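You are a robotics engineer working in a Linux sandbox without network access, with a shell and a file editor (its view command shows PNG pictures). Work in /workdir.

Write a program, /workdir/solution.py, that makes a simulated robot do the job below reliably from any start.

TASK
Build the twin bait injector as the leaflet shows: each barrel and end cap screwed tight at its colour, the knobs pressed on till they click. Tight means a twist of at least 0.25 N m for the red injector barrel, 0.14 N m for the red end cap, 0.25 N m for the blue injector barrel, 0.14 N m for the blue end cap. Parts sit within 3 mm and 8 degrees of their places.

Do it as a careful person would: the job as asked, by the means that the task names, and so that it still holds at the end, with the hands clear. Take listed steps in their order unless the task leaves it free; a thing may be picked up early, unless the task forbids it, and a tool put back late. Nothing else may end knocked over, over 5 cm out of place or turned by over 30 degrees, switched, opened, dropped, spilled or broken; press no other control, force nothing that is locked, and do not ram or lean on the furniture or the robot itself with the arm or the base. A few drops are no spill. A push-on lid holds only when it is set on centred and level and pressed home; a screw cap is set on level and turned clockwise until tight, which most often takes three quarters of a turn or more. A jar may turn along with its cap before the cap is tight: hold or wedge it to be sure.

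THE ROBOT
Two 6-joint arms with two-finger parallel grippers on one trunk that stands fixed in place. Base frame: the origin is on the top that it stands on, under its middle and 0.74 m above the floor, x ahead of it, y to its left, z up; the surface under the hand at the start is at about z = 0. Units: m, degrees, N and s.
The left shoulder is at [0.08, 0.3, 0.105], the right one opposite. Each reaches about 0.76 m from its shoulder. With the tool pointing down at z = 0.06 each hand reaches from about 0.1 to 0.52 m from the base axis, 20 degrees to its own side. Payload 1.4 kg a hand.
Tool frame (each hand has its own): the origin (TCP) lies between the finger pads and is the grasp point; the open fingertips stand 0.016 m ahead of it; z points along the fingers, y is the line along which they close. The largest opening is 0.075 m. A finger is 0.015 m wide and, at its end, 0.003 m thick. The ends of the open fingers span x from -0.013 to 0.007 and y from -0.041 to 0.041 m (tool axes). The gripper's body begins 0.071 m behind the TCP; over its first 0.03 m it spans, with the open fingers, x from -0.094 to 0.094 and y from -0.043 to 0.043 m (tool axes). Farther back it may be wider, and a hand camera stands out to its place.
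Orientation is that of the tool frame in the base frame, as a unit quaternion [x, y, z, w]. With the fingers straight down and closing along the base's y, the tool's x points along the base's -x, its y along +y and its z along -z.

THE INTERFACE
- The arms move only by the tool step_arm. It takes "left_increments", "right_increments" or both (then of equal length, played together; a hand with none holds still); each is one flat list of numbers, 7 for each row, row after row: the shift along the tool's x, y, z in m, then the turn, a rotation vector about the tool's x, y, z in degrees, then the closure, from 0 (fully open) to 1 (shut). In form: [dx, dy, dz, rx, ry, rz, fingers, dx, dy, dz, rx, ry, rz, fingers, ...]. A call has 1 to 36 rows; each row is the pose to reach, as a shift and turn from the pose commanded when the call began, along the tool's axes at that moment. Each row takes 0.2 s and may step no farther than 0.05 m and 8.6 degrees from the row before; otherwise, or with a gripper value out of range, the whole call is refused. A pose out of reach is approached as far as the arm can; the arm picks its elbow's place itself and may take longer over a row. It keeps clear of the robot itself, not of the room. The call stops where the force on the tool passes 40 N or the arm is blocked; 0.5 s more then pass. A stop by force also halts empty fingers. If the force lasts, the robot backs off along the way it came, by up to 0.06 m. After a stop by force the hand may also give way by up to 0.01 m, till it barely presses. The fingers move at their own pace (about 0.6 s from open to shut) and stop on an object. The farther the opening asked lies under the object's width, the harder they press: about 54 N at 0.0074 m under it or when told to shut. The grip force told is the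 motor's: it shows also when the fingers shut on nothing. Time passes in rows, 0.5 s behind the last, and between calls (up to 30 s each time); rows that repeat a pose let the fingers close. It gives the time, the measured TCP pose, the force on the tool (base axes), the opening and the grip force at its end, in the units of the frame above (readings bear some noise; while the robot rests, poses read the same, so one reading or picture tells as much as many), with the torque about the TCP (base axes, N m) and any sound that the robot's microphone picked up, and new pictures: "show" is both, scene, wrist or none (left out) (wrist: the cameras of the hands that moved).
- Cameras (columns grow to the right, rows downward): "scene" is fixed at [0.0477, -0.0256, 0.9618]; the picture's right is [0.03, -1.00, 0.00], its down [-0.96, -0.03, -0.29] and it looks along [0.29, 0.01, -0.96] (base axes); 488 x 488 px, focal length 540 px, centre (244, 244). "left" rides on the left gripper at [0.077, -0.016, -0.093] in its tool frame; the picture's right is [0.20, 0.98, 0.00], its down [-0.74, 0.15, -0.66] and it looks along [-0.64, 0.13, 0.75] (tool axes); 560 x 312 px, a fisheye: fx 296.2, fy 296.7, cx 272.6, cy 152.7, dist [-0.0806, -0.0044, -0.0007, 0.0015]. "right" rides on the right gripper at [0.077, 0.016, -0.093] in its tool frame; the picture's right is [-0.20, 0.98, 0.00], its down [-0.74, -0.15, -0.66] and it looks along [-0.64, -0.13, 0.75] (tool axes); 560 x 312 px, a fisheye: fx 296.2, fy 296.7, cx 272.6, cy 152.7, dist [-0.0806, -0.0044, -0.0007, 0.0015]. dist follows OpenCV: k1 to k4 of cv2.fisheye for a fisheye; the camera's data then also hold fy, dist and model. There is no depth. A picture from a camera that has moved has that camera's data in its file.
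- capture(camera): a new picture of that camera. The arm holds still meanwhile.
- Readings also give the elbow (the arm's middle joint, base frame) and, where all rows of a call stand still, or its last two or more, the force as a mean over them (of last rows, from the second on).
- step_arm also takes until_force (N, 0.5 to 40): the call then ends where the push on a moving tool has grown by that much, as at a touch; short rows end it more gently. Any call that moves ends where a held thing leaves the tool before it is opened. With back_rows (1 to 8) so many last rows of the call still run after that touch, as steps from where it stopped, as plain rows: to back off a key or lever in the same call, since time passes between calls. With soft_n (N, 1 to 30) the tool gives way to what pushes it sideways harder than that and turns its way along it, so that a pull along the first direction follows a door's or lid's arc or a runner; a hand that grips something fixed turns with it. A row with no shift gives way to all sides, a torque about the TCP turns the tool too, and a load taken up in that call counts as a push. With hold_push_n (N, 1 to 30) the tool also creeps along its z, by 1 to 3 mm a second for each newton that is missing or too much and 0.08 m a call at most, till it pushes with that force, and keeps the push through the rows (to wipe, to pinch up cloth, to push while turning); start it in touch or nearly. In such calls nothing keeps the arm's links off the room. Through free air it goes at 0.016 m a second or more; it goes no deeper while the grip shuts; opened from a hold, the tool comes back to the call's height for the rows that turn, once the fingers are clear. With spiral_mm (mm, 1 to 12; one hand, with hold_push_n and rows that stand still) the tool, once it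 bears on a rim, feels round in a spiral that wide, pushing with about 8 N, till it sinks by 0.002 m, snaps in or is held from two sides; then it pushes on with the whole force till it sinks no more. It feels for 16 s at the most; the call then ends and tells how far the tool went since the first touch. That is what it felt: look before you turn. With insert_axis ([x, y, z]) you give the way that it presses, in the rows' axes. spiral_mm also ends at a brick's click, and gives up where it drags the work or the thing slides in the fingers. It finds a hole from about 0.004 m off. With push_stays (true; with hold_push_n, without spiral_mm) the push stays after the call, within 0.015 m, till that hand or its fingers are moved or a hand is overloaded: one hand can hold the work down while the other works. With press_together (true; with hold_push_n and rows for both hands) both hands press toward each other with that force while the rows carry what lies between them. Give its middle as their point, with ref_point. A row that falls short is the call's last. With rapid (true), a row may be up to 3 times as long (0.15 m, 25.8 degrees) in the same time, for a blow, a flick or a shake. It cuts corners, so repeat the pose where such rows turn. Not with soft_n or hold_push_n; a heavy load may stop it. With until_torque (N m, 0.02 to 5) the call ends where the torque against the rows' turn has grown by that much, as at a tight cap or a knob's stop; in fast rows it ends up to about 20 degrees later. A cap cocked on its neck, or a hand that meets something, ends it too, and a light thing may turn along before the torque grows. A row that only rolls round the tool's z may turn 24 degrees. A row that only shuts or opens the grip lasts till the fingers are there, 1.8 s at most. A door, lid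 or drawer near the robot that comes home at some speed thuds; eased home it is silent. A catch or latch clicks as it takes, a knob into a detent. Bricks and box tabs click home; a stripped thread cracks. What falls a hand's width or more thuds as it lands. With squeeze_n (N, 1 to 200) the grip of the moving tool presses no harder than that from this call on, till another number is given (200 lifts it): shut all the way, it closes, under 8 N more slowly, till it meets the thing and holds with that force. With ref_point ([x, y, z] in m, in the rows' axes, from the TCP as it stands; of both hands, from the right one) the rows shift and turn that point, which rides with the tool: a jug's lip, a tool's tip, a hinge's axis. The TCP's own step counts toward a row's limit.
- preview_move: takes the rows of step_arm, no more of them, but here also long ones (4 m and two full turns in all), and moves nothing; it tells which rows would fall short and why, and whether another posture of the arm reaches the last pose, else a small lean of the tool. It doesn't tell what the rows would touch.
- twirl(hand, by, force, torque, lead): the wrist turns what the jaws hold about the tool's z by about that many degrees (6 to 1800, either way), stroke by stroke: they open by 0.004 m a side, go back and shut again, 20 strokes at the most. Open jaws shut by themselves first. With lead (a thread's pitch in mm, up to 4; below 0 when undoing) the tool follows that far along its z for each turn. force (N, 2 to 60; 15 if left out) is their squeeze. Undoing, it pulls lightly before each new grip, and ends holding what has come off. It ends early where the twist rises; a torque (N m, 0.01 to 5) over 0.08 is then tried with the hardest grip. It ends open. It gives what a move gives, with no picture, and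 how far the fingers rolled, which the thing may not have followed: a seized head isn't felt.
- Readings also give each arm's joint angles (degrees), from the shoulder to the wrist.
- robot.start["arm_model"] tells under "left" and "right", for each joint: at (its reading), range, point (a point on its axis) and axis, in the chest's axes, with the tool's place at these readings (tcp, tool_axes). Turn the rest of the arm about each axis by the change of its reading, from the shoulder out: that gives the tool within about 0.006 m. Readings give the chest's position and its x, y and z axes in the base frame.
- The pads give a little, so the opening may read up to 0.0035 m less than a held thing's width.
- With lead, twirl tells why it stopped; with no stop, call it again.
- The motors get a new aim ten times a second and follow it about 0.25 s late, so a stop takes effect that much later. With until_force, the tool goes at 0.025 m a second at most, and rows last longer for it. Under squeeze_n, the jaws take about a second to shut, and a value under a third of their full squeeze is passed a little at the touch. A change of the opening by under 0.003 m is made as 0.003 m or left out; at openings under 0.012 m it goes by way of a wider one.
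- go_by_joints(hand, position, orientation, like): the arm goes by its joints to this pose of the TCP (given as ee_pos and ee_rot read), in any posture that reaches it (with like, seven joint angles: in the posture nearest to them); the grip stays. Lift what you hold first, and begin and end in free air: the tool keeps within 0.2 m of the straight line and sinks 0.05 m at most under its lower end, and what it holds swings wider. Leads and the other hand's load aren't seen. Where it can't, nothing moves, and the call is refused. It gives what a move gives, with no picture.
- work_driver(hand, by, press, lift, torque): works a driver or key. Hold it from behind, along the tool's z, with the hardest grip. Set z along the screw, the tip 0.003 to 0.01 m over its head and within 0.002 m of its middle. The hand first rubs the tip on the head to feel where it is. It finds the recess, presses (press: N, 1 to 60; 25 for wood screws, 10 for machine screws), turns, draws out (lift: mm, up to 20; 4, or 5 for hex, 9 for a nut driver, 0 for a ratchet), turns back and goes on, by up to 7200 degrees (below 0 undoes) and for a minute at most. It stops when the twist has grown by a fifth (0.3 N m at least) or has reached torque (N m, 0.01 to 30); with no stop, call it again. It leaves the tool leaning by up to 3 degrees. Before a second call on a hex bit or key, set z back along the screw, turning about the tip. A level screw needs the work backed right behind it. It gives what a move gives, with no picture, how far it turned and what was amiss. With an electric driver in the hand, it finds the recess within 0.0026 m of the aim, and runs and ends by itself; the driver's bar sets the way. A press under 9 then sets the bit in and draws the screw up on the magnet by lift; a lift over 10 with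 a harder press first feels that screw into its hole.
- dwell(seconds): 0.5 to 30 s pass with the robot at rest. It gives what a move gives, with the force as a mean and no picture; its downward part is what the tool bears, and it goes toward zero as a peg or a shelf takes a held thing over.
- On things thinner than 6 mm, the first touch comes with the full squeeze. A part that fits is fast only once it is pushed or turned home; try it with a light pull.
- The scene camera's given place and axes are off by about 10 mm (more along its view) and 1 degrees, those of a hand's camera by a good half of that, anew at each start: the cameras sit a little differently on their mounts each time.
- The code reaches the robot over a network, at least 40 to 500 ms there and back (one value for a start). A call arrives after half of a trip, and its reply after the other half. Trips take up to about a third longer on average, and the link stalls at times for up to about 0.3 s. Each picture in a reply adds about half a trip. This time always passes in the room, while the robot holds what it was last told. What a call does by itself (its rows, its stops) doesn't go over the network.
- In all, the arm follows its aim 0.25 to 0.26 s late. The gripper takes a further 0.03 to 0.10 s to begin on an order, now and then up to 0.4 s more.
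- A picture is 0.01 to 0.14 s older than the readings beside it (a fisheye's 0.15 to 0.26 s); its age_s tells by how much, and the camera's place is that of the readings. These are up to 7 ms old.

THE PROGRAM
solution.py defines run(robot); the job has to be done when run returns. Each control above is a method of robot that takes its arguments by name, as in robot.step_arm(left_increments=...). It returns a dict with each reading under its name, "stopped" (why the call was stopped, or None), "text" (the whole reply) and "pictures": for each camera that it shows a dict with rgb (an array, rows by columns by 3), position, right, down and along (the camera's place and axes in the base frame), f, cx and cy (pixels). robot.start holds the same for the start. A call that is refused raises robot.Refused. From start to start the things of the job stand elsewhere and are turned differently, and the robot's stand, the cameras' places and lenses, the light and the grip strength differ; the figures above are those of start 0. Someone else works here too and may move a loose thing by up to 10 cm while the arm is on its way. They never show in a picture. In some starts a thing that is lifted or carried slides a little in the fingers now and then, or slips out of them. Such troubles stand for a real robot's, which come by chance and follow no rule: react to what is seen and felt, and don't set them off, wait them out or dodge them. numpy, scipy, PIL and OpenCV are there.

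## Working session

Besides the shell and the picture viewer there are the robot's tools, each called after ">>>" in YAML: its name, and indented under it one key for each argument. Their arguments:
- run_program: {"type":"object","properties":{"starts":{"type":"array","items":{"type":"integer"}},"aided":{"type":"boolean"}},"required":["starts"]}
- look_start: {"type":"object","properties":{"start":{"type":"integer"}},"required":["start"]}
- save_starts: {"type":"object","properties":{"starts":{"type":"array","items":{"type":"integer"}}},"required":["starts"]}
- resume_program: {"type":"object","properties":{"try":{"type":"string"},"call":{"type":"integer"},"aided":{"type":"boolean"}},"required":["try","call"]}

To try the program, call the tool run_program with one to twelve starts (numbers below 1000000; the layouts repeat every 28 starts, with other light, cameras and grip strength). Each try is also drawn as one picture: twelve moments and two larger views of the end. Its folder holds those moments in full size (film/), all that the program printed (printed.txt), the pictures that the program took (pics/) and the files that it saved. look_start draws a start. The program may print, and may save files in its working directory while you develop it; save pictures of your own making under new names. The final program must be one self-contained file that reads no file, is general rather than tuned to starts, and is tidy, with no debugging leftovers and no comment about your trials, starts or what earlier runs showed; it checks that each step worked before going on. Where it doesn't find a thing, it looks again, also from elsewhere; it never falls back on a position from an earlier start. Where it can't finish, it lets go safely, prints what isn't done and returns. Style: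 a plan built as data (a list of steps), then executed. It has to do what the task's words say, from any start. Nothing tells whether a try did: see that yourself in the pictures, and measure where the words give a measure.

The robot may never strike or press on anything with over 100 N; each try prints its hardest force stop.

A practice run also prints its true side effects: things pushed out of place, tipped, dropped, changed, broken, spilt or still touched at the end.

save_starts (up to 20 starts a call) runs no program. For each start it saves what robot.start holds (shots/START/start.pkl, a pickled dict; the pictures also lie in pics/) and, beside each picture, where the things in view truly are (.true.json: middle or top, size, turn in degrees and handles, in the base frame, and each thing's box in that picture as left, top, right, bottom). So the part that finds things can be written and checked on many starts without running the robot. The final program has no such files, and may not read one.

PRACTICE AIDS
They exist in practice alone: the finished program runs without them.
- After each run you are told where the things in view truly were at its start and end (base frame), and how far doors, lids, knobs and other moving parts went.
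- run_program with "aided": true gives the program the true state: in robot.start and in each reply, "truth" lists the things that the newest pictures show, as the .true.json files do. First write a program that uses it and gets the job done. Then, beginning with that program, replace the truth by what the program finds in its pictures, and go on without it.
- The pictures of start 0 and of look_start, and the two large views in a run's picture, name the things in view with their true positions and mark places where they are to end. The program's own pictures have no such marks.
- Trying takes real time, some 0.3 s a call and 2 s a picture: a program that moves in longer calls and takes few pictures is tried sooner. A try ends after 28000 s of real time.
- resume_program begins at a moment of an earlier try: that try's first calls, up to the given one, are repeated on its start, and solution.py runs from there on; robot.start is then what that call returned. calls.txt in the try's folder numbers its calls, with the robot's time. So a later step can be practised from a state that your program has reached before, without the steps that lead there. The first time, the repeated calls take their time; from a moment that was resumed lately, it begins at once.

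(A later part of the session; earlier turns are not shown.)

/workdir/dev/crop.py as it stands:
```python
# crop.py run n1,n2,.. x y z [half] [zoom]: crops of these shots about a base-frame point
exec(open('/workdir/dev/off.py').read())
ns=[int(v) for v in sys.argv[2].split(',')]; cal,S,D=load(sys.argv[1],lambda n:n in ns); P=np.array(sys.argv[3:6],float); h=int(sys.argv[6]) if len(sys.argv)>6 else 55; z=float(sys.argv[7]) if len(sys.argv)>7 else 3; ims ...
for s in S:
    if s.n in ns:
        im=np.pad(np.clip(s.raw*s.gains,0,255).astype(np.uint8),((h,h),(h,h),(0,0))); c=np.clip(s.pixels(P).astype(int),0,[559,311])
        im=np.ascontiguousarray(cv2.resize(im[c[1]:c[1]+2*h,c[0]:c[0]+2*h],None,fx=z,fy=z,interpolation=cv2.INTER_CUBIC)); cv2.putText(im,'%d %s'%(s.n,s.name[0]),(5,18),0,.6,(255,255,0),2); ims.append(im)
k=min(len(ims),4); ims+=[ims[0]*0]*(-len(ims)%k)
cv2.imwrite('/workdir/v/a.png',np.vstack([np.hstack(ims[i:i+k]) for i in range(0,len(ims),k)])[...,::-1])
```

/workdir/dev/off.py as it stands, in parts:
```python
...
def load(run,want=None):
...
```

```bash
cd /workdir; cat runs/074_start145/log.txt | cut -c1-170 | sed 's/  */ /g' | awk '$1>60 && $1<215'; cat src/k_skills.py | sed -n 1,70p
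```

```text
 62 144 29 reconsider left 0.66 0.7 False [-0.08 -0.18 -0.01 0.01 0.02 -0. ]
 62 144 29 look {'block': 0.66, 'right board': 1.0} [206.44 40.08 -90.3 ]
 63 144 30 reconsider left 0.68 0.7 False [ 0.23 0.01 0.01 -0.03 -0. 0.02]
 63 144 30 look {'block': 0.68, 'right board': 1.0} [206.5 40.05 -90.29]
 63 144 30 CHECKPOINT 63 bring block 211
 63 144 30 STEP study block
 65 148 31 reconsider left 0.64 0.71 False [-0.41 -0.02 -0.28 0.05 0. -0.01]
 65 148 31 look {'block': 0.64, 'right board': 0.98} [206.59 39.87 -90.26]
 67 154 32 reconsider left 0.64 0.81 True [ 0.75 0.22 -0.16 -0.08 -0.03 0.07]
 67 154 32 look {'block': 0.81, 'right board': 0.4} [206.47 39.85 -90.16]
 69 164 36 look {'block': 0.92} [206.56 39.84 -90.27]
 72 174 37 look {'block': 0.91} [205.99 40.05 -90.49]
 74 178 37 look {'block': 0.81, 'right board': 0.96} [206.52 40.25 -90.39]
 76 185 38 look {'block': 0.83, 'left board': 0.82, 'right board': 1.0} [206.73 40.03 -90.34]
 76 185 38 CHECKPOINT 76 study block 216
 76 185 38 STEP fit insert at red
 79 192 39 look {'left board': 0.84} [206.5 40.14 -90.3 ]
 81 198 40 look {'left board': 0.9} [206.44 40.11 -90.27]
 81 198 40 inspect insert at red 2 0.53 0.43 [413.42 348.96 12.58] 56.87 -179.34
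 83 207 41 look {'left board': 0.76} [206.5 40.23 -90.26]
 83 207 41 inspect insert at red 3 0.57 0.37 [413.31 356.98 19.85] 88.34 -147.14
 83 207 54 plan insert at red left -8.17 False [336.2 107.8 4.65] [-11.77 0. 14.6 0. 100. 0. ]
 85 225 54 look {'left board': 0.98} [206.5 40.26 -90.25]
 85 225 54 take insert at red 0.81 [ 0.06 -0.09 -0.14] [-0.07 0.16 0.25]
 87 230 54 settle [ 2.91 -0.42 2.71] [ 0.09 -0. -0.07 -0.12 0.12 0.1 ]
 88 233 54 settle [ 0.63 0.78 -0.15] [ 0.09 0.03 -0.13 0. 0.12 0.1 ]
 89 234 54 gripped 17.0 13.3 17.8 [0.29 0. 0.85 0. 0.02 0. ]
 91 237 54 look {'left board': 1.0} [206.5 40.29 -90.25]
 91 237 54 held 0.8 [ 0.22 0.04 -0.9 0.2 0.7 -0. ]
 94 244 54 look {'block': 0.96} [206.52 40.25 -90.26]
 94 244 54 held 0.76 [-0.32 0.57 0.04 0.05 0.25 0. ]
 100 257 55 look {'right board': 0.98} [206.54 40.26 -90.26]
 102 261 56 look {'block': 0.77, 'right board': 0.97} [206.53 40.21 -90.27]
 102 261 57 inspect insert at red 2 0.75 0.44 [335.75 107.67 3.27] 64.62 134.6
 102 261 58 plan insert at red left -4.22 False [242. 470. 0.5] [ -7. 0. 23.99 0. 150. 0. ]
 104 267 58 reconsider left 0.73 0.9 True [-1.06 0.21 0.67 0.12 -0.02 -0.16]
 104 267 59 look {'block': 0.46, 'right board': 0.49} [206.65 40.19 -90.46]
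 104 267 59 take insert at red 0.82 [ 0.34 -0.22 0.84] [ 0.96 -0.52 -0.83]
 106 273 59 settle [-3.31 0.22 1.36] [ 0.13 0.23 -0.08 -0.2 0. 0.01]
 107 276 59 settle [-2.12 0.03 1.27] [ 0.13 0.37 -0.01 -0.4 0. 0.01]
 107 276 59 (retrack) [ 0. 0.36 0.17 -0.81 -0. -0. ]
 109 280 59 settle [-3.16 0.01 1.2 ] [ 0.13 0.57 -0. -0.6 0. 0.01]
 110 283 59 settle [-3.59 0.03 0.93] [ 0.13 0.73 0.08 -0.8 0. 0.01]
 111 285 59 gripped 17.0 14.0 17.8 [ 1. 0. -3.13 0. -0.61 0. ]
 113 288 59 look {'block': 0.85, 'right board': 0.41} [206.68 40.16 -90.53]
 113 288 59 held 0.72 [ 1.11 0.21 0.27 0. -1.48 -0. ]
 116 294 59 look {} [206.68 40.16 -90.53]
 116 294 59 held 0.83 [ 0.95 0.6 -1.7 0. -2.28 0. ]
 122 307 60 look {'left board': 0.58} [207.26 39.46 -90.99]
 124 312 60 look {} [207.26 39.46 -90.99]
 124 312 61 inspect insert at red 2 0.67 0.44 [243.83 467.07 2.49] 2.12 -179.83
 124 312 62 plan insert at red left 1.87 True [207.85 73.7 40.8 ] [ 0.5 0. 25. 0. 180. 0. ]
 126 317 62 look {'left board': 0.67} [207.41 39.26 -91.3 ]
 126 317 62 take insert at red 0.65 [ 0. 0. -0.] [-0.43 3. -0.32]
 128 322 62 settle [ 0.04 0.38 -3.22] [ 0.09 0.53 -0.02 -0.69 0.02 0.06]
 129 325 63 settle [ 1.07 0.39 -2.63] [ 0.09 0.33 -0.03 -0.58 0.02 0.06]
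 130 328 63 settle [ 1.03 0.27 -1.84] [ 0.09 0.25 -0.11 -0.4 0.02 0.06]
 131 331 63 settle [ 0.7 0.38 -1.7 ] [ 0.09 0.21 -0.23 -0.2 0.02 0.06]
 132 334 63 gripped 16.7 13.6 17.8 [0.16 0. 1.7 0. 0.16 0. ]
 134 336 63 look {'left board': 0.64} [207.49 39.31 -91.47]
 134 336 63 held 0.77 [ 0.33 0.58 0.61 -0.04 -1.67 -0. ]
 137 343 63 look {'block': 0.87} [207.53 38.96 -91.56]
 139 348 64 reconsider right 0.74 0.83 False [ 0.01 -0.28 0.02 -0.01 0.05 0.21]
 139 348 64 look {'block': 0.74} [207.72 38.73 -91. ]
 139 348 64 held 0.87 [-0.53 -0.22 0.82 0.1 0.47 -0. ]
 141 353 64 settle [ 1.89 0.55 -1.28] [ 0.04 0.03 -0.14 -0.14 0.05 0.16]
 142 353 64 look {'block': 0.85, 'right board': 1.0} [207.72 39.6 -90.53]
 143 353 64 look {'block': 0.81} [207.59 39.54 -90.48]
 143 353 65 held 0.93 [ 2.16 0.1 -36.03 0.27 -1.83 0.01]
 144 358 66 settle [ 1.41 -0.29 -0.43] [ 0.07 0.05 -0.17 -0.01 0.02 0.1 ]
 145 361 66 settle [ 0.96 -0.63 -0.62] [ 0.07 0.05 -0.2 0.09 0.02 0.1 ]
 146 364 66 settle [-0.14 -0.54 -1.13] [ 0.08 0.07 -0.32 0.18 0.08 0.16]
 147 367 66 settle [ 0.43 0.14 -1. ] [ 0.05 0.07 -0.32 0.18 0.11 0.18]
 148 369 66 dipped 11 -5.59 [-2.4 0.05 -0.11 -0.01 0.69 -0.38]
 149 371 66 lowered -3.57 [ 0.06 -0.79 0.02 0.01 0.57 -0.08]
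 152 375 66 look {'block': 0.95} [207.86 39.98 -90.54]
 153 375 66 look {'block': 0.84} [207.73 39.87 -90.49]
 153 375 67 check insert at red 0.57 [ 1.25 0.92 -5.22 3.83 -19.38 3.61] 
 154 375 67 look {'block': 0.96} [207.79 40.01 -90.51]
 156 381 69 look {'block': 0.92, 'right board': 0.98} [207.56 40.74 -90.44]
 156 381 70 check insert at red 0.55 [-1.52 0.24 -7.58 3.21 0.02 0.07] 
 157 386 70 TROUBLE fit insert at red Failure('the insert at red does not sit in its place') 
 200 468 74 STEP fit insert at red
 202 475 75 reconsider left 0.55 0.92 True [-1.23 1.94 -0.06 0.14 -0.22 -0.35]
 202 475 75 look {'block': 0.65, 'right board': 0.58} [205.53 37.07 -91.02]
 203 475 76 reconsider left 0.61 0.87 True [-2.26 -2.91 0.15 0.2 0.21 -0.65]
 203 475 76 look {'block': 0.93, 'right board': 0.52} [205.66 36.75 -91.78]
 204 475 76 look {} [205.66 36.75 -91.78]
 204 475 77 check insert at red 0.43 [ 0.41 -0.06 -6.47 0.21 3.31 -1.91] 
 205 475 78 look {'block': 0.94, 'right board': 0.53} [205.66 36.76 -91.8 ]
 207 484 78 look {'block': 0.84} [206.93 39.37 -90.71]
 207 484 79 check insert at red 0.68 [ 3.36 -4.4 -9.61 -9.79 -14.54 1.74] 
 208 490 83 TROUBLE fit insert at red NoWay('no grip was found for the insert at red') 


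# ---------------------------------------------------------------- handling

BLOCK_WEIGHT, BLOCK_WIDTH = 11.0, 48.5
BLOCK_SKIN = skin(BLOCK.solids[:2], 8.0)
SCREWING = {"barrel": (32.7, 77.0, 40.0), "cap": (41.6, 16.0, 60.0)}
BLOCK_GRIPS = np.array([rz(end) @ shift(along, 0, 28 + abs(tilt) / 6) @ DOWN @ rz(spin) @ ry(tilt)
                        for along, spin, tilt in ((17, 0, 0), (17, 0, 18), (20, 0, -18), (23, 180, 18)) for end in (0, 180)])


def block_is_handy(x, y, yaw):
    """Whether the block stands where the hands can turn both end caps."""
    return 186 < x < 250 - 0.3 * abs(y) and abs(y) < 58 and abs(abs(wrap(yaw)) - 90) < 20


def between_fingers(grip, kind):
    """The grip once the closing fingers have centred the part and squared it to their faces."""
    if kind.round:
        squared = ry(np.degrees(np.arctan2(grip[0, 2], grip[2, 2])))
    else:
        across = grip[:3, np.argmax(np.abs(grip[1, :3]))]
        squared = turning(across, np.array([0, np.sign(across[1]), 0])) @ grip
    return frame(squared[:3, :3], apply(grip, kind.shape.centre) * [1, 0, 1]) @ shift(*-kind.shape.centre)


class Descent:
    """The line along which a held part goes down to its seat, in the spin of a given pose."""

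    def __init__(self, bench, arm, pose):
        self.bench, self.arm, self.part, self.first_grip = bench, arm, arm.held, arm.grip
        self.spin = inv(self.seat) @ pose
        self.spin[2, 3], self.aside = 0, np.zeros(2)

    @property
    def seat(self):
        return self.bench.seat(self.part)

    @property
    def height(self):
        return (inv(self.seat) @ self.arm.tool @ self.arm.grip)[2, 3]

    def tool(self, height):
        return self.seat @ shift(*self.aside, height) @ self.spin @ inv(self.arm.grip)

    def settle(self, height, within, tries, above):
        self.arm.settle(self.tool(height), within, tries, above, self.arm.grip[:3, 3])


class Thread:
    """The poses of a hand that turns a part about the axis of its seat, by their clockwise roll."""

    def __init__(self, bench, arm, part):
        self.bench, self.arm, self.part = bench, arm, part
        self.width, self.height, self.hover, self.aside = *SCREWING[part.kind.name], 0.0
        self.obstacles = bench.obstacles(part)
        rolls = np.arange(-129, 130, 3.0)
        q = arm.joints(self.tools(rolls))
        sound = joint_room(q) > 5.5
        sound[sound] = arm.room(q[sound], hand_cloud(arm.side, self.width + 11), self.obstacles, 4) >= 7
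        run = max((run[sound[run]] for run in np.split(np.arange(len(rolls)), np.flatnonzero(~sound))), key=len)
        if len(run) < 12:
            raise NoWay(f"the {arm.name} hand has no room to turn the {part.name}")
        self.first, self.last = rolls[run[[0, -1]]]
        self.easiest = np.clip(0, self.first, self.last - 20)

    @property
    def axis(self):
        place = self.bench.seat(self.part)[:3, 3]
        return shift(*place) @ rz(heading(place - [60, 300 * self.arm.side, 0]))
```

```bash
cd /workdir; python3 dev/crop.py 074_start145 137,139,142,143,152,153,156,207 208 74 45 55 3
```

```text
(no output)
```

View /workdir/v/a.png

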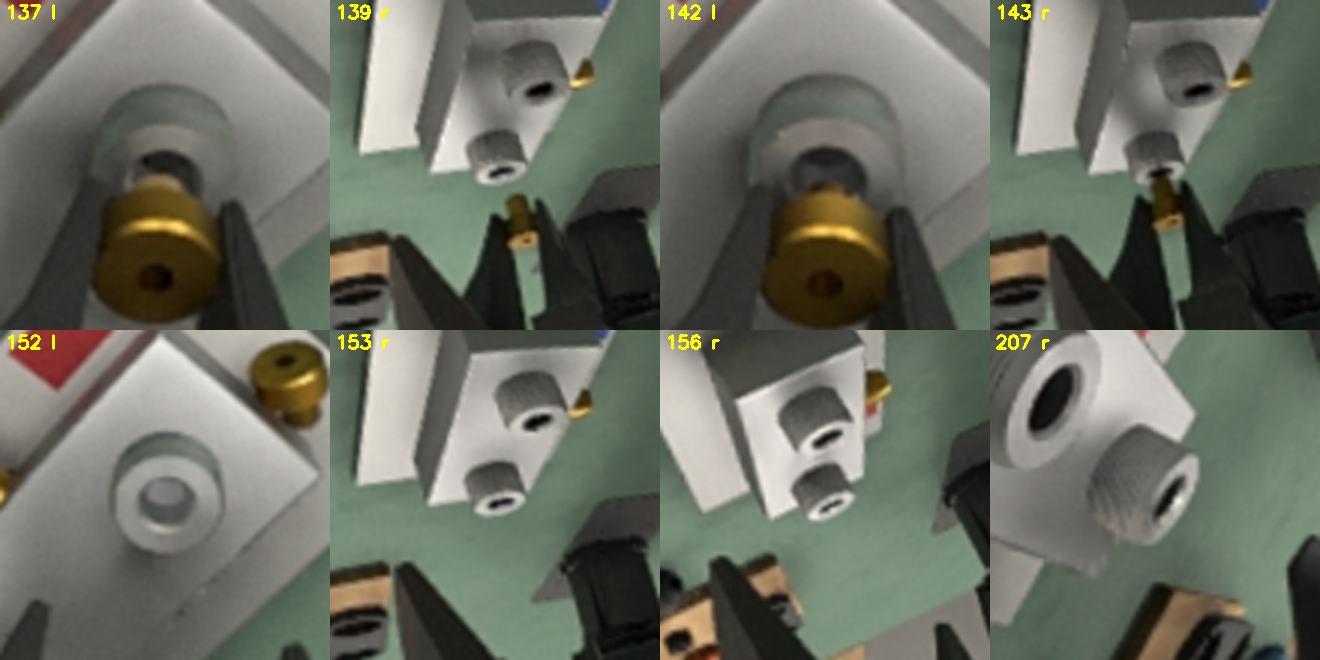

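```bash
cd /workdir; cat runs/074_start145/log.txt | cut -c1-170 | sed 's/  */ /g' | awk '$1>208' | grep -v "look {\|reconsider\|settle"; for r in 140 143 159 166 142 153; do echo == $r; grep -B14 TROUBLE runs/074_start$r/log.txt | grep -v "look {\|reconsider" | cut -c1-150 | sed 's/  */ /g'; done
```

```text
 251 576 91 STEP fit insert at red
 255 587 93 check insert at red 0.46 [ -3.96 -6.4 -4.63 -11. 0.7 5.27] 
 258 595 96 check insert at red 0.76 [ 2.86 0.44 -10.03 -8.64 -12.31 4.27] 
 259 600 99 make room rod at blue 0.35
 264 616 101 inspect rod at blue 2 0.67 0.2 [ 419.87 -128.21 11.68] 0.07 -82.09
 266 624 103 take rod at blue 0.71 [ 0. 0. -0.] [-0.55 -0.22 0.26]
 270 635 104 gripped 10.9 25.0 11.8 [ 0.17 0. -0.47 0. 0.02 0. ]
 272 638 104 held 0.69 [ 0.28 -0.49 0.75 0.03 -0.26 -0. ]
 275 644 104 held 0.77 [ 0.01 0. -0.01 -0.04 0.01 0. ]
 284 672 109 inspect insert at red 2 -0.24 -0.25 [203.56 31.9 44.63] 95.08 78.63
 284 672 110 seek insert at red 0.54 [225.09 101.97 13.49]
 288 686 113 inspect insert at red 2 0.63 0.18 [224.27 98.49 13.96] 64.47 153.51
 288 686 157 make room rod at red 0.4
 292 724 158 inspect rod at red 2 0.43 0.22 [434.23 289.41 10.94] 2.06 59.44
 294 729 159 inspect rod at red 3 0.66 0.21 [434.36 287.45 12.73] 1.27 61.1
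 296 738 161 take rod at red 0.81 [0. 0. 0.] [-0.84 -1.8 0.63]
 301 752 162 gripped 10.9 23.6 11.8 [-0.08 0. -0.7 0. 0.14 0. ]
 303 755 162 held 0.75 [ 1.62 0.8 1.72 0.38 -2.47 0.03]
 306 761 162 held 0.8 [ 0.04 -0.3 0.44 0.07 -0.42 0.01]
 314 781 166 inspect insert at red 2 0.27 0.22 [208.73 114.25 33.82] 137.69 -68.0
 316 787 168 inspect insert at red 3 0.23 0.11 [224.4 96.43 14.97] 66.4 148.79
 316 787 170 seek insert at red 0.49 [ 372.06 -263.48 7.33]
 321 805 172 inspect insert at red 2 0.31 0.11 [ 403.8 -212.58 33.83] 148.4 166.41
 323 810 174 inspect insert at red 3 0.26 0.12 [ 413.34 -211.12 14.2 ] 65.73 150.32
 325 816 176 inspect insert at red 4 0.01 -0.09 [ 413.98 -210.42 15.21] 70.76 153.28
 325 816 177 seek insert at red 0.42 [ 344.19 -197.49 24.85]
 329 829 179 inspect insert at red 2 0.41 0.12 [ 355.97 -178.77 12.2 ] 3.1 116.56
 331 836 182 inspect insert at red 3 0.39 0.19 [ 355.9 -178.74 12.22] 3.47 118.41
 333 844 185 inspect insert at red 4 0.37 0.13 [ 356.02 -178.54 12.11] 3.13 133.96
 335 852 188 inspect insert at red 5 0.38 0.17 [ 356.04 -178.54 12. ] 2.87 128.91
 335 852 190 seek insert at red 0.38 [ 341.58 -189.9 26.39]
 374 935 206 seek red cap 0.78 [364.68 371.4 11.42]
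 374 935 208 seek ring at red 0.55 [305.07 365.34 22.21]
 374 935 210 seek rod at red 0.8 [326.42 125.16 0.27]
 374 935 217 seek brace 0.0 None
 374 935 219 seek insert at red 0.26 [224.75 102.69 14.18]
 378 978 222 inspect insert at red 2 0.74 0.17 [224.48 101.14 13.73] 65.7 151.73
 378 978 280 TROUBLE fit insert at red NoWay('no grip was found for the insert at red') 
 421 1090 290 seek brace 0.0 None
 421 1090 290 STEP fit insert at red
 425 1106 293 check insert at red 0.4 [-1.31 3.11 -8.27 5.03 10.99 -1.69] 
 428 1114 295 check insert at red 0.67 [ 1.72 -1.31 -9.49 -6.49 -10.88 1.63] 
 433 1126 298 inspect insert at red 2 -0.11 -0.15 [199.67 76.59 48.26] 64.06 177.51
 433 1126 298 seek insert at red 0.2 [216.54 108.02 28.41]
 472 1206 305 seek brace 0.01 [232.89 348.5 34.67]
 472 1206 306 seek insert at red 0.28 [207.76 103.06 17.73]
 476 1222 309 inspect insert at red 2 0.78 0.46 [224.13 103.21 13.99] 63.67 148.9
 476 1222 345 make room rod at red 0.85
 480 1261 347 inspect rod at red 2 0.66 0.08 [328.24 119.48 0.7 ] 1.69 97.89
 482 1267 351 take rod at red 0.71 [ 0. -0. -0.] [ 0.07 -0.75 -0.43]
 486 1280 351 gripped 10.9 24.5 11.8 [ 0.34 0. -0.53 0. -0.12 0. ]
 488 1282 351 held 0.74 [ 0.57 0.08 -0.62 0.16 -0.7 0.01]
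 491 1289 352 held 0.84 [ 0.69 -0.06 -0.92 0.06 -0.57 0.01]
 499 1310 354 inspect insert at red 2 0.17 0.16 [214.17 101.65 28.29] 170.58 47.63
 499 1310 355 seek insert at red 0.13 [210.68 95.96 14.71]
 538 1388 369 seek red cap 0.76 [364.21 371.73 11.29]
 538 1388 370 seek ring at red 0.65 [304.16 368.33 16.02]
 538 1388 376 seek brace 0.02 [259.75 330.51 35.99]
 538 1388 378 seek insert at red 0.2 [207.99 103.71 18.36]
 538 1388 380 seek insert at red 0.2 [207.99 103.71 18.36]
 576 1484 386 seek brace 0.08 [227.84 300.68 23.9 ]
 576 1484 387 seek insert at red 0.24 [207.66 104.3 16.99]
 576 1484 389 seek insert at red 0.24 [207.66 104.3 16.99]
 614 1564 396 seek brace 0.0 None
 614 1564 397 seek insert at red 0.22 [207.53 103.29 17.94]
 614 1564 399 seek insert at red 0.22 [207.53 103.29 17.94]
 652 1645 406 seek brace 0.0 None
 652 1645 407 seek insert at red 0.22 [207.71 103.78 18.04]
 652 1645 409 seek insert at red 0.22 [207.71 103.78 18.04]
 690 1726 415 seek brace 0.02 [234.75 347.21 35.58]
 690 1726 417 seek insert at red 0.22 [207.87 103.61 19.33]
 690 1726 417 TROUBLE fit insert at red Failure('the insert at red was not found') 
 730 1807 425 seek brace 0.0 None
 730 1807 427 seek insert at red 0.22 [207.46 103.09 17.3 ]
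 730 1807 427 STEP fit insert at red
 734 1821 430 check insert at red 0.42 [ 0.18 0.56 -6.54 -2.59 1.83 -2. ] 
 737 1829 432 check insert at red 0.58 [ 3.73 -1.1 -10.46 -13.87 -14.13 4.85] 
 738 1834 436 make room rod at red 0.64
 742 1845 437 inspect rod at red 2 0.69 0.34 [332.86 124.94 1.73] 0.28 178.97
 744 1853 439 take rod at red 0.76 [-0. -0. 0.] [-1.21 -0.22 -0.12]
 747 1861 439 gripped 10.9 24.7 11.8 [ 0.01 0. -0.83 0. -0.15 0. ]
 749 1864 439 held 0.76 [ 0.35 -0.17 -0.53 0. -0.65 -0. ]
 752 1869 440 held 0.82 [-0.4 0.22 0.09 0.01 0.07 -0. ]
 760 1891 443 inspect insert at red 2 0.29 0.28 [216. 107.23 28.29] 150.1 134.13
 762 1895 445 inspect insert at red 3 0.55 0.37 [224.57 102.16 14.71] 68.13 149.3
 762 1895 482 TROUBLE fit insert at red NoWay('no grip was found for the insert at red') 
 805 2007 492 seek brace 0.03 [228.07 358.47 34.6 ]
 805 2007 492 STEP fit insert at red
 809 2022 495 check insert at red 0.48 [-2.21 -3.15 -7.2 -7.94 -0.05 0.01] 
 812 2032 498 check insert at red 0.5 [ 2.74 -2.37 -4.48 -4.27 -21.35 3.89] 
 813 2036 499 plan insert at red left 2.16 True [206.44 73.87 40.8 ] [ 0.5 0. 30. 0. 180. 0. ]
 815 2043 499 TROUBLE fit insert at red Failure('the insert at red is not where it was') 
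== 140
 898 2065 194 inspect knob at red 2 -0.14 -0.15 [247.85 22.88 11.04] 23.57 -48.34
 898 2065 200 seek knob at red 0.45 [240.56 72.46 21.79]
 903 2086 202 inspect knob at red 2 0.16 0.06 [207.18 76. 16.59] 89.9 89.95
 903 2086 205 seek knob at red 0.45 [240.56 72.46 21.79]
 907 2098 208 inspect knob at red 2 -0.17 -0.18 [202.61 75.63 10.71] 86.59 89.23
 907 2098 214 seek knob at red 0.45 [240.56 72.46 21.79]
 911 2114 216 inspect knob at red 2 -0.2 -0.2 [216.77 76. 9.38] 83.5 91.25
 911 2114 216 TROUBLE fit knob at red Failure('the knob at red was not found') 
== 143
 209 571 92 CHECKPOINT 209 fit insert at red 223
 209 571 92 STEP fit insert at blue
 214 585 93 inspect insert at blue 2 0.84 0.31 [ 530.01 -219.05 19.17] 179.52 -15.53
 214 585 96 plan insert at blue right -15.32 False [ 315.32 -452.68 9.42] [ 1.14 0. 10.23 0. -40. 0. ]
 217 599 97 take insert at blue 0.82 [-0. -0. -0.] [-1.11 -0.4 -0.07]
 219 605 97 settle [-1.66 0.56 5.18] [ 0.11 0.51 -0.15 -0.15 -0.08 -0. ]
 220 608 97 settle [-0.96 0.77 5.36] [ 0.11 0.67 0.05 -0.35 -0.08 -0. ]
 220 608 97 (retrack) [-0. 0.38 0.54 -1.05 0. -0. ]
 222 612 97 settle [-0.57 0.55 5.89] [ 0.11 0.8 0.05 -0.5 -0.08 -0. ]
 223 616 97 settle [-0.17 0.99 6.03] [ 0.11 0.8 0.16 -0.7 -0.08 -0. ]
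 224 618 97 gripped 0.0 2.6 9.8 [ 1.02 0. 6.03 0. -0.37 0. ]
 224 618 97 TROUBLE fit insert at blue Failure('the insert at blue was not gripped') 
== 159
 76 197 38 CHECKPOINT 76 study block 216
 76 197 38 STEP fit insert at red
 81 211 40 inspect insert at red 2 0.74 0.43 [277.83 382.23 0.89] 2.99 117.93
 81 211 41 plan insert at red left 0.77 True [203.14 74.65 40.8 ] [ -4. 0. 26. 0. 180. 0.]
 83 220 42 TROUBLE fit insert at red Failure('the insert at red is not where it was') 
== 166
 883 2204 232 take knob at red 0.72 [ 0.16 -0.08 0.43] [-0.03 -0.05 -0.69]
 885 2209 232 settle [0.85 1.29 3.08] [ 0.16 -0.1 -0.26 0.13 -0.37 0.01]
 886 2212 232 settle [ 0.24 -0.84 3.1 ] [ 0.25 0.03 -0.08 -0.04 -0.43 0.02]
 887 2215 232 settle [-0.82 -0.03 3.36] [ 0.25 0.23 -0.06 -0.17 -0.43 0.02]
 888 2218 232 settle [-1.4 -0.01 4.07] [ 0.25 0.32 0.14 -0.37 -0.43 0.02]
 889 2220 232 gripped 23.0 27.2 24 [ 4.06 0. -0.58 0. -0.19 0. ]
 891 2223 232 held 0.74 [ 0.48 -0.14 0.48 0.14 3.52 -0.01]
 894 2230 233 held 0.71 [ 1.26 0.08 0.04 0.06 -0.01 -0. ]
 897 2239 233 (short) , approached as far as the arm can: row 1 (row 1: the arm can't take that pose from this posture; short by 0.0 m and 4.0 de
right_ee_pos: [0.394
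 897 2239 233 TROUBLE fit knob at red Failure('the left arm fell short') 
== 142
 562 1285 132 settle [-0.68 0.01 -0.44] [ 0. -0.32 -0.49 0.1 -0.06 0.1 ]
 563 1288 132 settle [ 0.2 -0.03 0.38] [ 0. -0.32 -0.47 0.1 -0.06 0.1 ]
 564 1290 132 dipped 65.5 -6.28 [-2.76 -0.98 0.91 0.53 1.38 -0.3 ]
 565 1296 132 lowered 0.92 [-0.12 -0.57 0.05 0.38 -0.18 -0.25]
 569 1301 133 guides [0.26] [] 0
 569 1301 133 guides [0.47] [array([-2.07, -0.29, 0.59])] 0.96
 569 1301 134 check rod at blue 0.49 [ 6.05 -2.53 2.39 -2.65 -2.94 0.25] 
 572 1305 135 guides [0.35] [] 0
 572 1305 135 guides [0.5] [array([-1.58, -0.13, 0.57])] 0.87
 572 1305 137 check rod at blue 0.44 [ 1.37 4.82 1.62 3.7 0.25 -0.05] 
 573 1311 137 TROUBLE fit rod at blue Failure('the rod at blue does not sit in its place') 
== 153
 133 331 62 check insert at red 0.8 [-0.44 -0.16 0.07 1.07 2.02 -0.02] 
 134 337 63 CHECKPOINT 134 fit insert at red 239
 134 337 63 STEP fit insert at blue
 139 348 64 inspect insert at blue 2 0.68 0.46 [ 384.68 -499.97 -7.12] 1.76 171.32
 139 348 65 plan insert at blue right 1.94 True [207.73 -77.88 40.8 ] [ 0.5 0. 25. 0. 180. 0. ]
 141 353 65 take insert at blue 0.76 [ 0. 0. -0.] [-1.87 1.38 -0.71]
 143 358 65 settle [-0.96 -0.48 3.4 ] [ 0.02 0.23 -0.26 -0.23 0.11 0.08]
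 144 361 65 settle [ 0.37 -0.71 0.68] [ 0.02 0.24 -0.21 -0.24 0.11 0.08]
 145 364 65 gripped 16.6 15.1 17.8 [-0.44 0. -0.68 0. 0.11 0. ]
 147 366 65 held 0.79 [-0.22 -0.56 -1.14 -0.01 -2.88 -0. ]
 148 372 65 TROUBLE fit insert at blue Slip('stopped in row 19 (right hand): the held thing left the tool; the commanded pose is now the measured 
--
1057 2488 227 inspect knob at blue 3 0.57 0.57 [ 226.34 -525.18 13.65] 96.02 -24.76
1059 2494 230 inspect knob at blue 4 0.51 0.49 [ 225.97 -526.6 13.48] 96.81 -16.71
1061 2500 232 inspect knob at blue 5 0.74 0.46 [ 224.99 -530.02 11.88] 90.44 0.81
1061 2500 233 plan knob at blue right -6.9 False [ 334. -178. 0.5] [ 8.29 0. 17.6 -0. -125. -0. ]
1063 2508 233 take knob at blue 0.78 [0. 0.05 0.29] [ 0.34 -0.12 -0.24]
1065 2513 233 settle [ 0.93 -0.62 -0.81] [ 0.13 0.14 0.11 -0.2 -0.19 0.09]
1066 2514 233 gripped 22.9 28.7 24 [-1. 0. -0.18 0. 0.06 0. ]
1068 2517 233 held 0.92 [ 0.68 -0.5 -0.23 0.14 -0.22 -0. ]
1071 2523 233 held 0.73 [ 0.39 0.47 1.49 0.16 -0.33 0. ]
1074 2529 233 TROUBLE fit knob at blue Failure('stopped in row 1 (right hand): the force on the tool passed its limit at 40 N (the readings are from
```

```bash
cd /workdir; cat > dev/t1.py <<'E'
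import pickle,glob,numpy as np
for d in sorted(glob.glob('/workdir/runs/074_*')):
    fs=sorted(glob.glob(d+'/ck_*.pkl'),key=lambda f:int(f.split('_')[-1][:-4])); last=None; out=[]
    for f in fs:
        s=pickle.load(open(f,'rb'))['cal'][0][-6:]
        if last is None or np.abs(s-last).max()>4: out.append('%s:%s'%(f.split('_')[-1][:-4],np.round(s).astype(int).tolist())); last=s
    print(d[-3:],' '.join(out).replace(', ',','))
E
python3 dev/t1.py; grep -c "seek brace\|seek link" runs/074*/log.txt; sed -n '1070,1075p' runs/074_start153/calls.txt | cut -c1-260; cat src/g_arm.py
```

```text
140 50:[351,277,268,356,-235,271] 1073:[357,277,268,354,-237,270]
142 50:[304,134,271,270,-376,278] 168:[299,130,271,273,-373,278] 620:[304,134,271,272,-377,278]
143 50:[292,316,243,359,-226,283] 77:[290,300,242,359,-226,283] 209:[288,318,243,360,-224,283] 545:[294,317,243,360,-225,283] 732:[286,310,243,360,-225,283] 838:[286,318,243,361,-223,283]
145 50:[340,332,273,328,-155,264] 76:[342,325,274,328,-155,264]
148 50:[340,316,268,346,-188,270]
149 50:[367,228,269,387,-280,267]
153 50:[357,111,255,322,-389,269] 76:[353,103,254,322,-389,269] 134:[358,112,255,323,-388,269] 255:[360,112,255,322,-393,269]
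156 50:[366,238,269,381,-264,261] 77:[365,220,268,367,-258,261] 112:[371,235,268,365,-259,261]
159 50:[369,312,281,299,-168,239]
162 50:[353,286,271,309,-186,279] 76:[354,267,271,307,-182,279] 594:[356,284,90,302,-189,279] 841:[356,284,90,303,-179,279]
165 50:[301,282,270,271,-242,293] 112:[299,278,271,273,-244,293] 491:[302,280,270,267,-238,294]
166 50:[338,348,271,357,-183,272] 985:[335,337,272,357,-182,272]
runs/074_start140/log.txt:0
runs/074_start142/log.txt:0
runs/074_start143/log.txt:5
runs/074_start145/log.txt:10
runs/074_start148/log.txt:0
runs/074_start149/log.txt:0
runs/074_start153/log.txt:0
runs/074_start156/log.txt:0
runs/074_start159/log.txt:0
runs/074_start162/log.txt:55
runs/074_start165/log.txt:0
runs/074_start166/log.txt:0
1070 2523.3 s step_arm
1071 2523.4 s capture
1072 2526.0 s step_arm
1073 2528.2 s step_arm
1074 2529.0 s step_arm
1075 2530.0 s step_arm


# ---------------------------------------------------------------- moving an arm

OPEN = 75.0
STIFFNESS = np.radians([80, 80, 80, 10, 10, 10])
LAG = np.array([0.42, 1.0, 0.92, 0.72, 0.6, 0.54])
RUN_IN = np.array([0.7, 1.3, -0.7, 0.7, -0.7, 0.7])
TRIM = np.array([0.13, 0, -0.3, 0, -0.05, 0.04])
SWINGING = np.array([True, False, False, False, True, True])
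FINGERTIPS = np.array([0, 0, 15.0])
HIGH_POSTURES = np.array([[0, 85, 60], [-20, 100, 60], [15, 60, 70], [-25, 90, 30], [10, 70, 30]], float)


class Arm:
    """One arm, commanded by its joint angles.

    The joints are soft and have friction, so the aim that the motors hold is tracked apart from
    the reading q, and runs ahead of the wanted path by the lag that the friction causes.
    """

    def __init__(self, robot, name, calibration):
        self.robot, self.name, self.side, self.calibration = robot, name, SIDES[name], calibration
        self.read(robot.start)
        self.aim, self.opening = self.q.copy(), OPEN
        self.trim = TRIM
        self.held = self.grip = self.held_width = self.gains = self.told_mount = self.mate = None
        self.tracked = False

    def read(self, reply):
        """Takes the joint angles from a reply, sharpened by the finer readings of tool and elbow."""
        told = {key: np.array(reply[f"{self.name}_{key}"]) for key in ("joint angles", "ee_pos", "ee_rot", "elbow")}
        q = (told["joint angles"][[0, 1, 3, 4, 5, 6]] - [0, 0, 0, 0, 90, 0]) * [-self.side, 1, 1, 1, self.side, self.side]
        tool = frame(Rotation.from_quat(told["ee_rot"]).as_matrix(), told["ee_pos"] * 1000)
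        frames = chain(self.side, q + 0.01 * np.vstack([np.zeros(6), np.eye(6)]))
        misfit = np.hstack([untwist(inv(tool) @ frames[-1]) / [0.12, 0.12, 0.12, 0.06, 0.06, 0.06],
                            (frames[2][:, :3, 3] - told["elbow"] * 1000) / 0.15])
        slope = (misfit[1:] - misfit[0]) / 0.01
        self.q = q - np.linalg.solve(slope @ slope.T + np.eye(6) / 0.05 ** 2, slope @ misfit[0])
        self.width = reply[f"{self.name}_gripper_width"] * 1000
        self.force, self.reply = reply[f"{self.name}_grasp_force"], reply

    @property
    def tool(self):
        return self.calibration.tool(self.name, self.q, self.aim - self.q)

    def joints(self, tool):
        return self.calibration.joints(self.name, tool)

    def play(self, aims, **options):
        """Sends joint aims, a fifth of a second apart; steps that are too long are split."""
        rows, last = [], self.aim
        for aim in aims:
            step = untwist(inv(forward(self.side, last)) @ forward(self.side, aim))
            count = int(max(norm(step[:3]) / 44, norm(step[3:]) / 8, np.abs(aim - last).max() / 12)) + 1
            rows += [last + (aim - last) * (k + 1) / count for k in range(count)]
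            last = aim
        for first in range(0, len(rows), 36):
            batch = np.array(rows[first:first + 36])
            steps = untwist(inv(forward(self.side, self.aim)) @ forward(self.side, batch)) / [1000, 1000, 1000, 1, 1, 1]
            increments = np.column_stack([steps, np.full(len(batch), 1 - self.opening / OPEN)])
            self.read(self.robot.step_arm(**{f"{self.name}_increments": increments.ravel().tolist()}, **options))
            self.aim = batch[-1]
            reason = self.reply["stopped"]
            if reason:
                self.lose_track(self.reply)
                raise (Slip if "left the tool" in reason else Resistance if "torque grew" in reason else Failure)(reason)
            if "out of reach" in self.reply["text"]:
                log("   (short)", self.reply["text"].split("out of reach")[1][:150])
                self.aim, self.tracked = self.q.copy(), False
                raise Failure(f"the {self.name} arm fell short")

    def check_free(self):
        """In free air the joints come to rest near their aims."""
        if np.max(np.abs(self.aim - self.q) - LAG) > 3.5:
            self.play([self.aim] * 3)
        if np.max(np.abs(self.aim - self.q) - LAG) > 3.5:
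            raise Failure(f"the {self.name} hand is held up by something")

    def lose_track(self, reply):
        """After a stop the motors of both arms aim at about where they are."""
        for arm in (self, self.mate):
            arm.read(reply)
            arm.aim, arm.tracked = arm.q.copy(), False

    def retrack(self):
        """Makes the motors' aim known again, if it is not, by a short move in free air."""
        if not self.tracked:
            tool = forward(self.side, self.aim)
            self.read(self.robot.go_by_joints(hand=self.name, position=(tool[:3, 3] / 1000).tolist(),
                                              orientation=Rotation.from_matrix(tool[:3, :3]).as_quat().tolist()))
            self.tracked = True

    def jaws(self, opening, squeeze=None):
        self.opening = float(np.clip(opening, 0, OPEN))
        for _ in range(4):
            with suppress(Slip):
                return self.play([self.aim] * 2, **({"squeeze_n": squeeze} if squeeze else {}))
            log("   (jaws slip)", self.width)

    def still_holds(self):
        self.jaws(self.opening)
        return self.width > max(self.held_width - 4, self.opening + 0.4)

    def loading(self, q, force, torque=(0, 0, 0), point=(0, 0, 8)):
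        """The extra aim that makes the arm exert a torque, and a force at a point of the tool's frame."""
        q = q + self.calibration.joint_error(self.name, q, 0.0, self.calibration.state)
        point = apply(forward(self.side, q), point)
        return joint_torques(self.side, q, point, np.asarray(force, float), np.asarray(torque, float)) / STIFFNESS

    def lead(self, path):
        """The aims that drag the joints along a path against their friction."""
        aims, reached, sense = [], self.q.copy(), np.zeros(6)
        for q, ahead in zip(path, list(path[1:]) + [path[-1]]):
            moving = np.abs(ahead - reached) > 0.12
            sense = np.where(moving, np.sign(ahead - reached), sense)
            reached = np.where(moving, ahead, reached)
            aims.append(q + sense * LAG)
        return np.array(aims)

    def follow(self, path, rest=4, force=(0, 0, 0), **options):
        """Moves through joint readings while it exerts a force, and comes to rest."""
        if not len(path) or joint_room(np.array(path)).min() <= min(joint_room(self.q) - 1, 0):
            raise NoWay(f"out of the {self.name} arm's reach")
        aims = list(self.lead(path) + self.loading(np.array(path), force))
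        self.play(aims + aims[-1:] * rest, **options)

    def line(self, tool, step=8.0):
        """Joint readings along the straight line to a tool pose, slower toward its end."""
        start = self.tool
        spin = untwist(inv(start) @ tool)[3:]
        count = int(max(norm(tool[:3, 3] - start[:3, 3]) / step, norm(spin) * 1.6 / step)) + 2
        share = np.sin(np.linspace(0, 1.35, count + 1)[1:, None]) / np.sin(1.35)
        poses = start @ twist(share * [0, 0, 0, *spin])
        poses[:, :3, 3] += share * (tool[:3, 3] - start[:3, 3])
        return self.joints(poses)

    def glide(self, tool, step=8.0, rest=4, push=0.0):
        self.follow(self.line(tool, step), rest, -push * UP)

    def arc(self, point):
        """How a point of the tool's frame moves for one degree of the shoulder alone."""
        shoulder = chain(self.side, self.q)[1]
        return np.radians(np.cross(shoulder[:3, 1], apply(self.tool, point) - shoulder[:3, 3]))

    def settle(self, tool, within, tries, above=0.0, point=FINGERTIPS):
        """Comes to rest so far above a pose that the shoulder alone can lower a point to its place in it.

        The joints stick and slip, but end alike if each takes the same short run. That run is
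        repeated, by the joints that are off, until the point is within the given distance.
        """
        goal, running = self.joints(tool) + SHOULDER * above / self.arc(point)[2], np.ones(6, bool)
        if not joint_room(np.array([goal, goal - RUN_IN])).min() > 0:
            raise NoWay(f"out of the {self.name} arm's reach")
        for attempt in range(tries):
            lag = np.sign(RUN_IN) * LAG
            back, end = goal - RUN_IN - lag, goal + lag + self.trim
            rows = [np.where(SHOULDER, back, self.q), back, back, back, *np.linspace(end - RUN_IN, end, 4), *[end] * 4]
            self.play(np.where(running, rows, self.aim))
            self.check_free()
            miss = running * (goal - self.joints(self.tool))
            if np.abs(miss).max() < 1.5:
                self.trim = np.clip(self.trim + 0.4 * np.clip(miss, -0.5, 0.5), -0.8, 0.8)
            error, arc = apply(self.tool, point) - apply(tool, point), self.arc(point)
            outward, across, _ = apply(rz(-self.q[0]), error - arc * error[2] / arc[2])
            log("  settle", np.array([outward, across, error[2] - above]), self.trim)
            running = np.where(SWINGING, abs(across) > within, abs(outward) > within or abs(error[2] - above) > 1.3)
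            if not running.any():
                return
            if attempt == 1 and np.abs(miss).max() > 0.6:
                log("  (retrack)", miss)
                self.tracked = False
                self.retrack()

    def dip(self, depth, point=FINGERTIPS):
        """Lowers a point by the shoulder alone, with the other joints braced for a light touch."""
        braced = np.where(SWINGING, self.aim, self.q + self.loading(self.q, -2.5 * UP))
        aims = [np.where(SHOULDER, self.q + LAG - share * depth / self.arc(point)[2], braced) for share in (0.3, 0.65, 1)]
        self.play(aims + aims[-1:] * 4)

    def hoist(self, height):
        """Lifts the fingertips a little by the shoulder alone."""
        self.play([np.where(SHOULDER, self.q - LAG + height / self.arc(FINGERTIPS)[2], self.aim)] * 4)

    def raised(self, tool, rise):
        """The pose so much higher, leaning outward as far as the arm needs to reach it."""
        outward = rz(heading(tool[:3, 3] - [60, 300 * self.side, 0]))
        pivot = shift(*tool[:3, 3]) @ outward
        poses = shift(z=rise) @ pivot @ ry(-np.arange(0, 60, 2.0)) @ inv(pivot) @ tool
        room = joint_room(self.joints(poses))
        return poses[np.argmax(np.minimum(room, 2.5))]

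    def rise(self, height, step=10.0, rest=0):
        """Goes straight up to a height of the tool, leaning outward where it has to."""
        tool = self.tool
        rises = np.linspace(0, height - tool[2, 3], int(max(height - tool[2, 3], 0) / step) + 3)[1:]
        if rises[-1] > 1:
            path = self.joints(np.array([self.raised(tool, rise) for rise in rises]))
            self.follow(path[np.cumprod(joint_room(path) > 0) > 0], rest)

    def cloud(self):
        """Points on the hand and on what it holds, in the tool's frame."""
        if self.held:
            return np.vstack([hand_cloud(self.side, self.width), apply(self.grip, self.held.kind.skin)])
        return hand_cloud(self.side, self.opening)

    def hand(self):
        """The shapes of the hand, for what they hide from the other camera."""
        return [(BODIES[self.side], self.tool)] + fingers_at(self.tool, self.width)

    def keep_out(self):
        """The space around and above this arm that the other arm stays out of."""
        frames = chain(self.side, self.q)
        return [(shape, shift(z=500) @ frames[link]) for link, shape in KEEP_OUT.items()]

    def body(self, q, cloud):
        """Points on hand and arm at each of these joint readings; those of the arm a little too low."""
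        return np.concatenate([apply(self.calibration.tool(self.name, q), cloud), link_cloud(self.side, q) - 6 * UP], -2)

    def room(self, q, cloud, obstacles, headroom):
        return obstacles.clearance(self.body(q, cloud), headroom)

    def route(self, goal, obstacles):
        """Joint readings that lead to the goal through free air, by way of raised postures if need be.

        Points of the hand that seem to touch something already are excused at first.
        """
        def high(q, posture, share):
            return q + share * (np.array([q[0], *posture, q[4] / 2, q[5]]) - q)

        cloud, ends = self.cloud(), np.array([self.q, goal])
        if joint_room(goal) <= 0:
            raise NoWay(f"out of the {self.name} arm's reach")
        routes = [[]] + [[high(ends.mean(0), posture, share)] for posture in HIGH_POSTURES for share in (0.3, 0.6, 1)]
        routes += [[high(ends[0], posture, first), high(ends[1], posture, second)] for posture in HIGH_POSTURES
                   for first in (0.3, 0.6, 1) for second in (0.3, 0.6, 1)]
        paths = sorted((self.paced([ends[0], *vias, ends[1]]) for vias in routes), key=len)
        start = self.body(self.q, cloud)
        caught = start[:, 2] < obstacles.height(start, 1) + 1
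        for headroom, margin in ((22, 16), (12, 11), (6, 7), (3, 4)):
            for path in paths:
                dense = np.concatenate([np.linspace(a, b, 3)[1:] for a, b in zip([self.q, *path], path)])
                places = forward(self.side, dense)[:, :3, 3]
                gone, to_go = (norm(places - places[k]) + 2 * norm(dense - dense[k]) for k in (0, -1))
                care, points = ramp(np.minimum(gone, to_go), 10, 70), self.body(dense, cloud)
                points[np.ix_(gone < 70, caught)] += 2000 * UP
                room = obstacles.clearance(points, (headroom * care)[:, None])
                if np.all(room >= margin * care - 0.5) and joint_room(dense).min() > min(joint_room(ends).min() - 1, 2):
                    return path
        raise NoWay(f"no free way for the {self.name} arm")

    def paced(self, vias):
        """Rows through the via points that start and end gently."""
        fine = np.concatenate([np.linspace(a, b, 21)[1:] for a, b in zip(vias, vias[1:])])
        fine = np.vstack([vias[0], fine])
        poses = forward(self.side, fine)
        steps = untwist(inv(poses[:-1]) @ poses[1:])
        effort = np.max([norm(steps[:, :3]) / 40, norm(steps[:, 3:]) / 7.4, np.abs(np.diff(fine, axis=0)).max(1) / 10], 0)
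        effort = np.concatenate([[0], np.cumsum(effort + 1e-6)])
        pace = np.ones(int(effort[-1] + 2.5))
        pace[0], pace[-2:] = 0.5, (0.6, 0.25)
        marks = np.cumsum(pace) / pace.sum() * effort[-1]
        return np.column_stack([np.interp(marks, effort, column) for column in fine.T])

    def travel(self, goal, obstacles, rest=4):
        self.retrack()
        path = self.route(goal, obstacles)
        self.follow(np.clip(path, LOWER + 0.01, UPPER - 0.01), rest)
        self.check_free()

    def hover(self, tool, rise, obstacles, rest=4):
        """Travels to so far above a pose; by way of a higher place, if there is no free way."""
        for more in (0, 30, 70):
            with suppress(NoWay):
                self.travel(self.joints(self.raised(tool, rise + more)), obstacles, 0 if more else rest)
                return self.glide(self.raised(tool, rise), rest=rest) if more else None
        raise NoWay(f"no free way for the {self.name} arm")

    def picture(self):
        """A shot, with the joint readings that follow from the place told for the camera.

        That place may lie ahead of the camera's usual one, which the first picture shows.
        """
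        picture = self.robot.capture(camera=self.name)["pictures"][self.name]
        told = frame(np.transpose([picture[axis] for axis in ("right", "down", "along")]), np.array(picture["position"]) * 1000)
        if self.told_mount is None:
            ahead = (inv(forward(self.side, self.q) @ MOUNTS[self.name]) @ told)[2, 3]
            log("  ahead", self.name, ahead)
            self.told_mount = MOUNTS[self.name] @ shift(z=ahead if abs(ahead) > 0.6 else 0)
        q = inverse(self.side, told @ inv(self.told_mount))
        return Shot(picture, self.name, q, self.aim, self.width, np.ones(3) if self.gains is None else self.gains)
```

```bash
cd /workdir; cat dev/replay2.py dev/ed.py; grep -n "SOCKETS\|BLOCK_MARKS" src/b_shapes.py | cut -c1-250
```

```text
# replay2.py RUN ck last mode: the calibration over all looks; prints the poor ones
import os; os.environ['OMP_NUM_THREADS']=os.environ['OPENBLAS_NUM_THREADS']='1'
exec(open('/workdir/dev/off.py').read())
import re
run,ck,last,mode=sys.argv[1],int(sys.argv[2]),int(sys.argv[3]),sys.argv[4]; out=[]
def log(*a): out.append('(%.2f>%.2f%s)'%(a[2],a[3],'!' if a[4] else ''))
looks=set()
for l in open(glob.glob('/workdir/runs/%s*/log.txt'%run)[0]):
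    m=re.search(r"^ *(\d+) .*look {",l)
    if m: looks.add(int(m.group(1)))
if mode=='b':
    _u=Calibration.update
    def update(self,shots,things):
        pairs=[]
        for shot in shots:
            shot.shares={}; shot.settle(*self.place(shot,self.state))
            others=[(shape,inv(shot.camera)@pose) for shape,pose in things+fingers_at(shot.tool,shot.opening)]
            for name in sorted(self.known):
                view=inv(shot.camera)@self.landmark(name)
                if norm(view[:3,3])<450 and len(shot.visible_edges(LANDMARKS[name],view,others)[0])>35: pairs.append((shot,name,others))
        self.absorb(shots,pairs)
        if pairs:
            pair=pairs[0]
            if shot.shares[pair[1]]<(0.75 if pair[1]=='block' else 0.6) and self.reconsider(pair): self.absorb(shots,pairs)
    Calibration.update=update
cks=sorted(int(f.split('_')[-1][:-4]) for f in glob.glob('/workdir/runs/%s*/ck_*.pkl'%run))
B,b=bench_ck(run,ck); c=b.calibration; cal,S,D=load(run,lambda n:ck<n<=last and n in looks); at=ck; t0=time.time(); A={}
for s in S:
    k=max(k for k in cks if k<s.n)
    if k!=at: at=k; b=bench_ck(run,k)[1]
    c.loosen('block',(.2,.2,.1)); c.update([s],b.loose())
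    for k,v in s.shares.items(): A.setdefault(s.name[0]+k[0],[]).append(v)
    if min(s.shares.values(),default=1)<.65: out.append('%d%s:%s'%(s.n,s.name[0],','.join('%s%.2f'%(k[0],v) for k,v in s.shares.items())))
print(run,mode,' '.join(out).replace('0.','.')); print('   ',{k:(len(v),round(float(np.mean(v)),2)) for k,v in A.items()},round(time.time()-t0))
def sub(path, old, new, count=1):
    path = '/workdir/src/' + path; t = open(path).read(); assert old in t, (path, old[:60]); open(path, 'w').write(t.replace(old, new, count))
def cut(path, start, end, new):
    path = '/workdir/src/' + path; t = open(path).read(); i = t.index(start); j = t.index(end, i) if end else len(t); open(path, 'w').write(t[:i] + new + t[j:])
115:BLOCK_MARKS = [Shape([box(-6, 6, -44, -24, 14, 27)], "brass", edged=0),
117:SOCKETS = {name: sockets_shape(side) for name, side in SIDES.items()}
```

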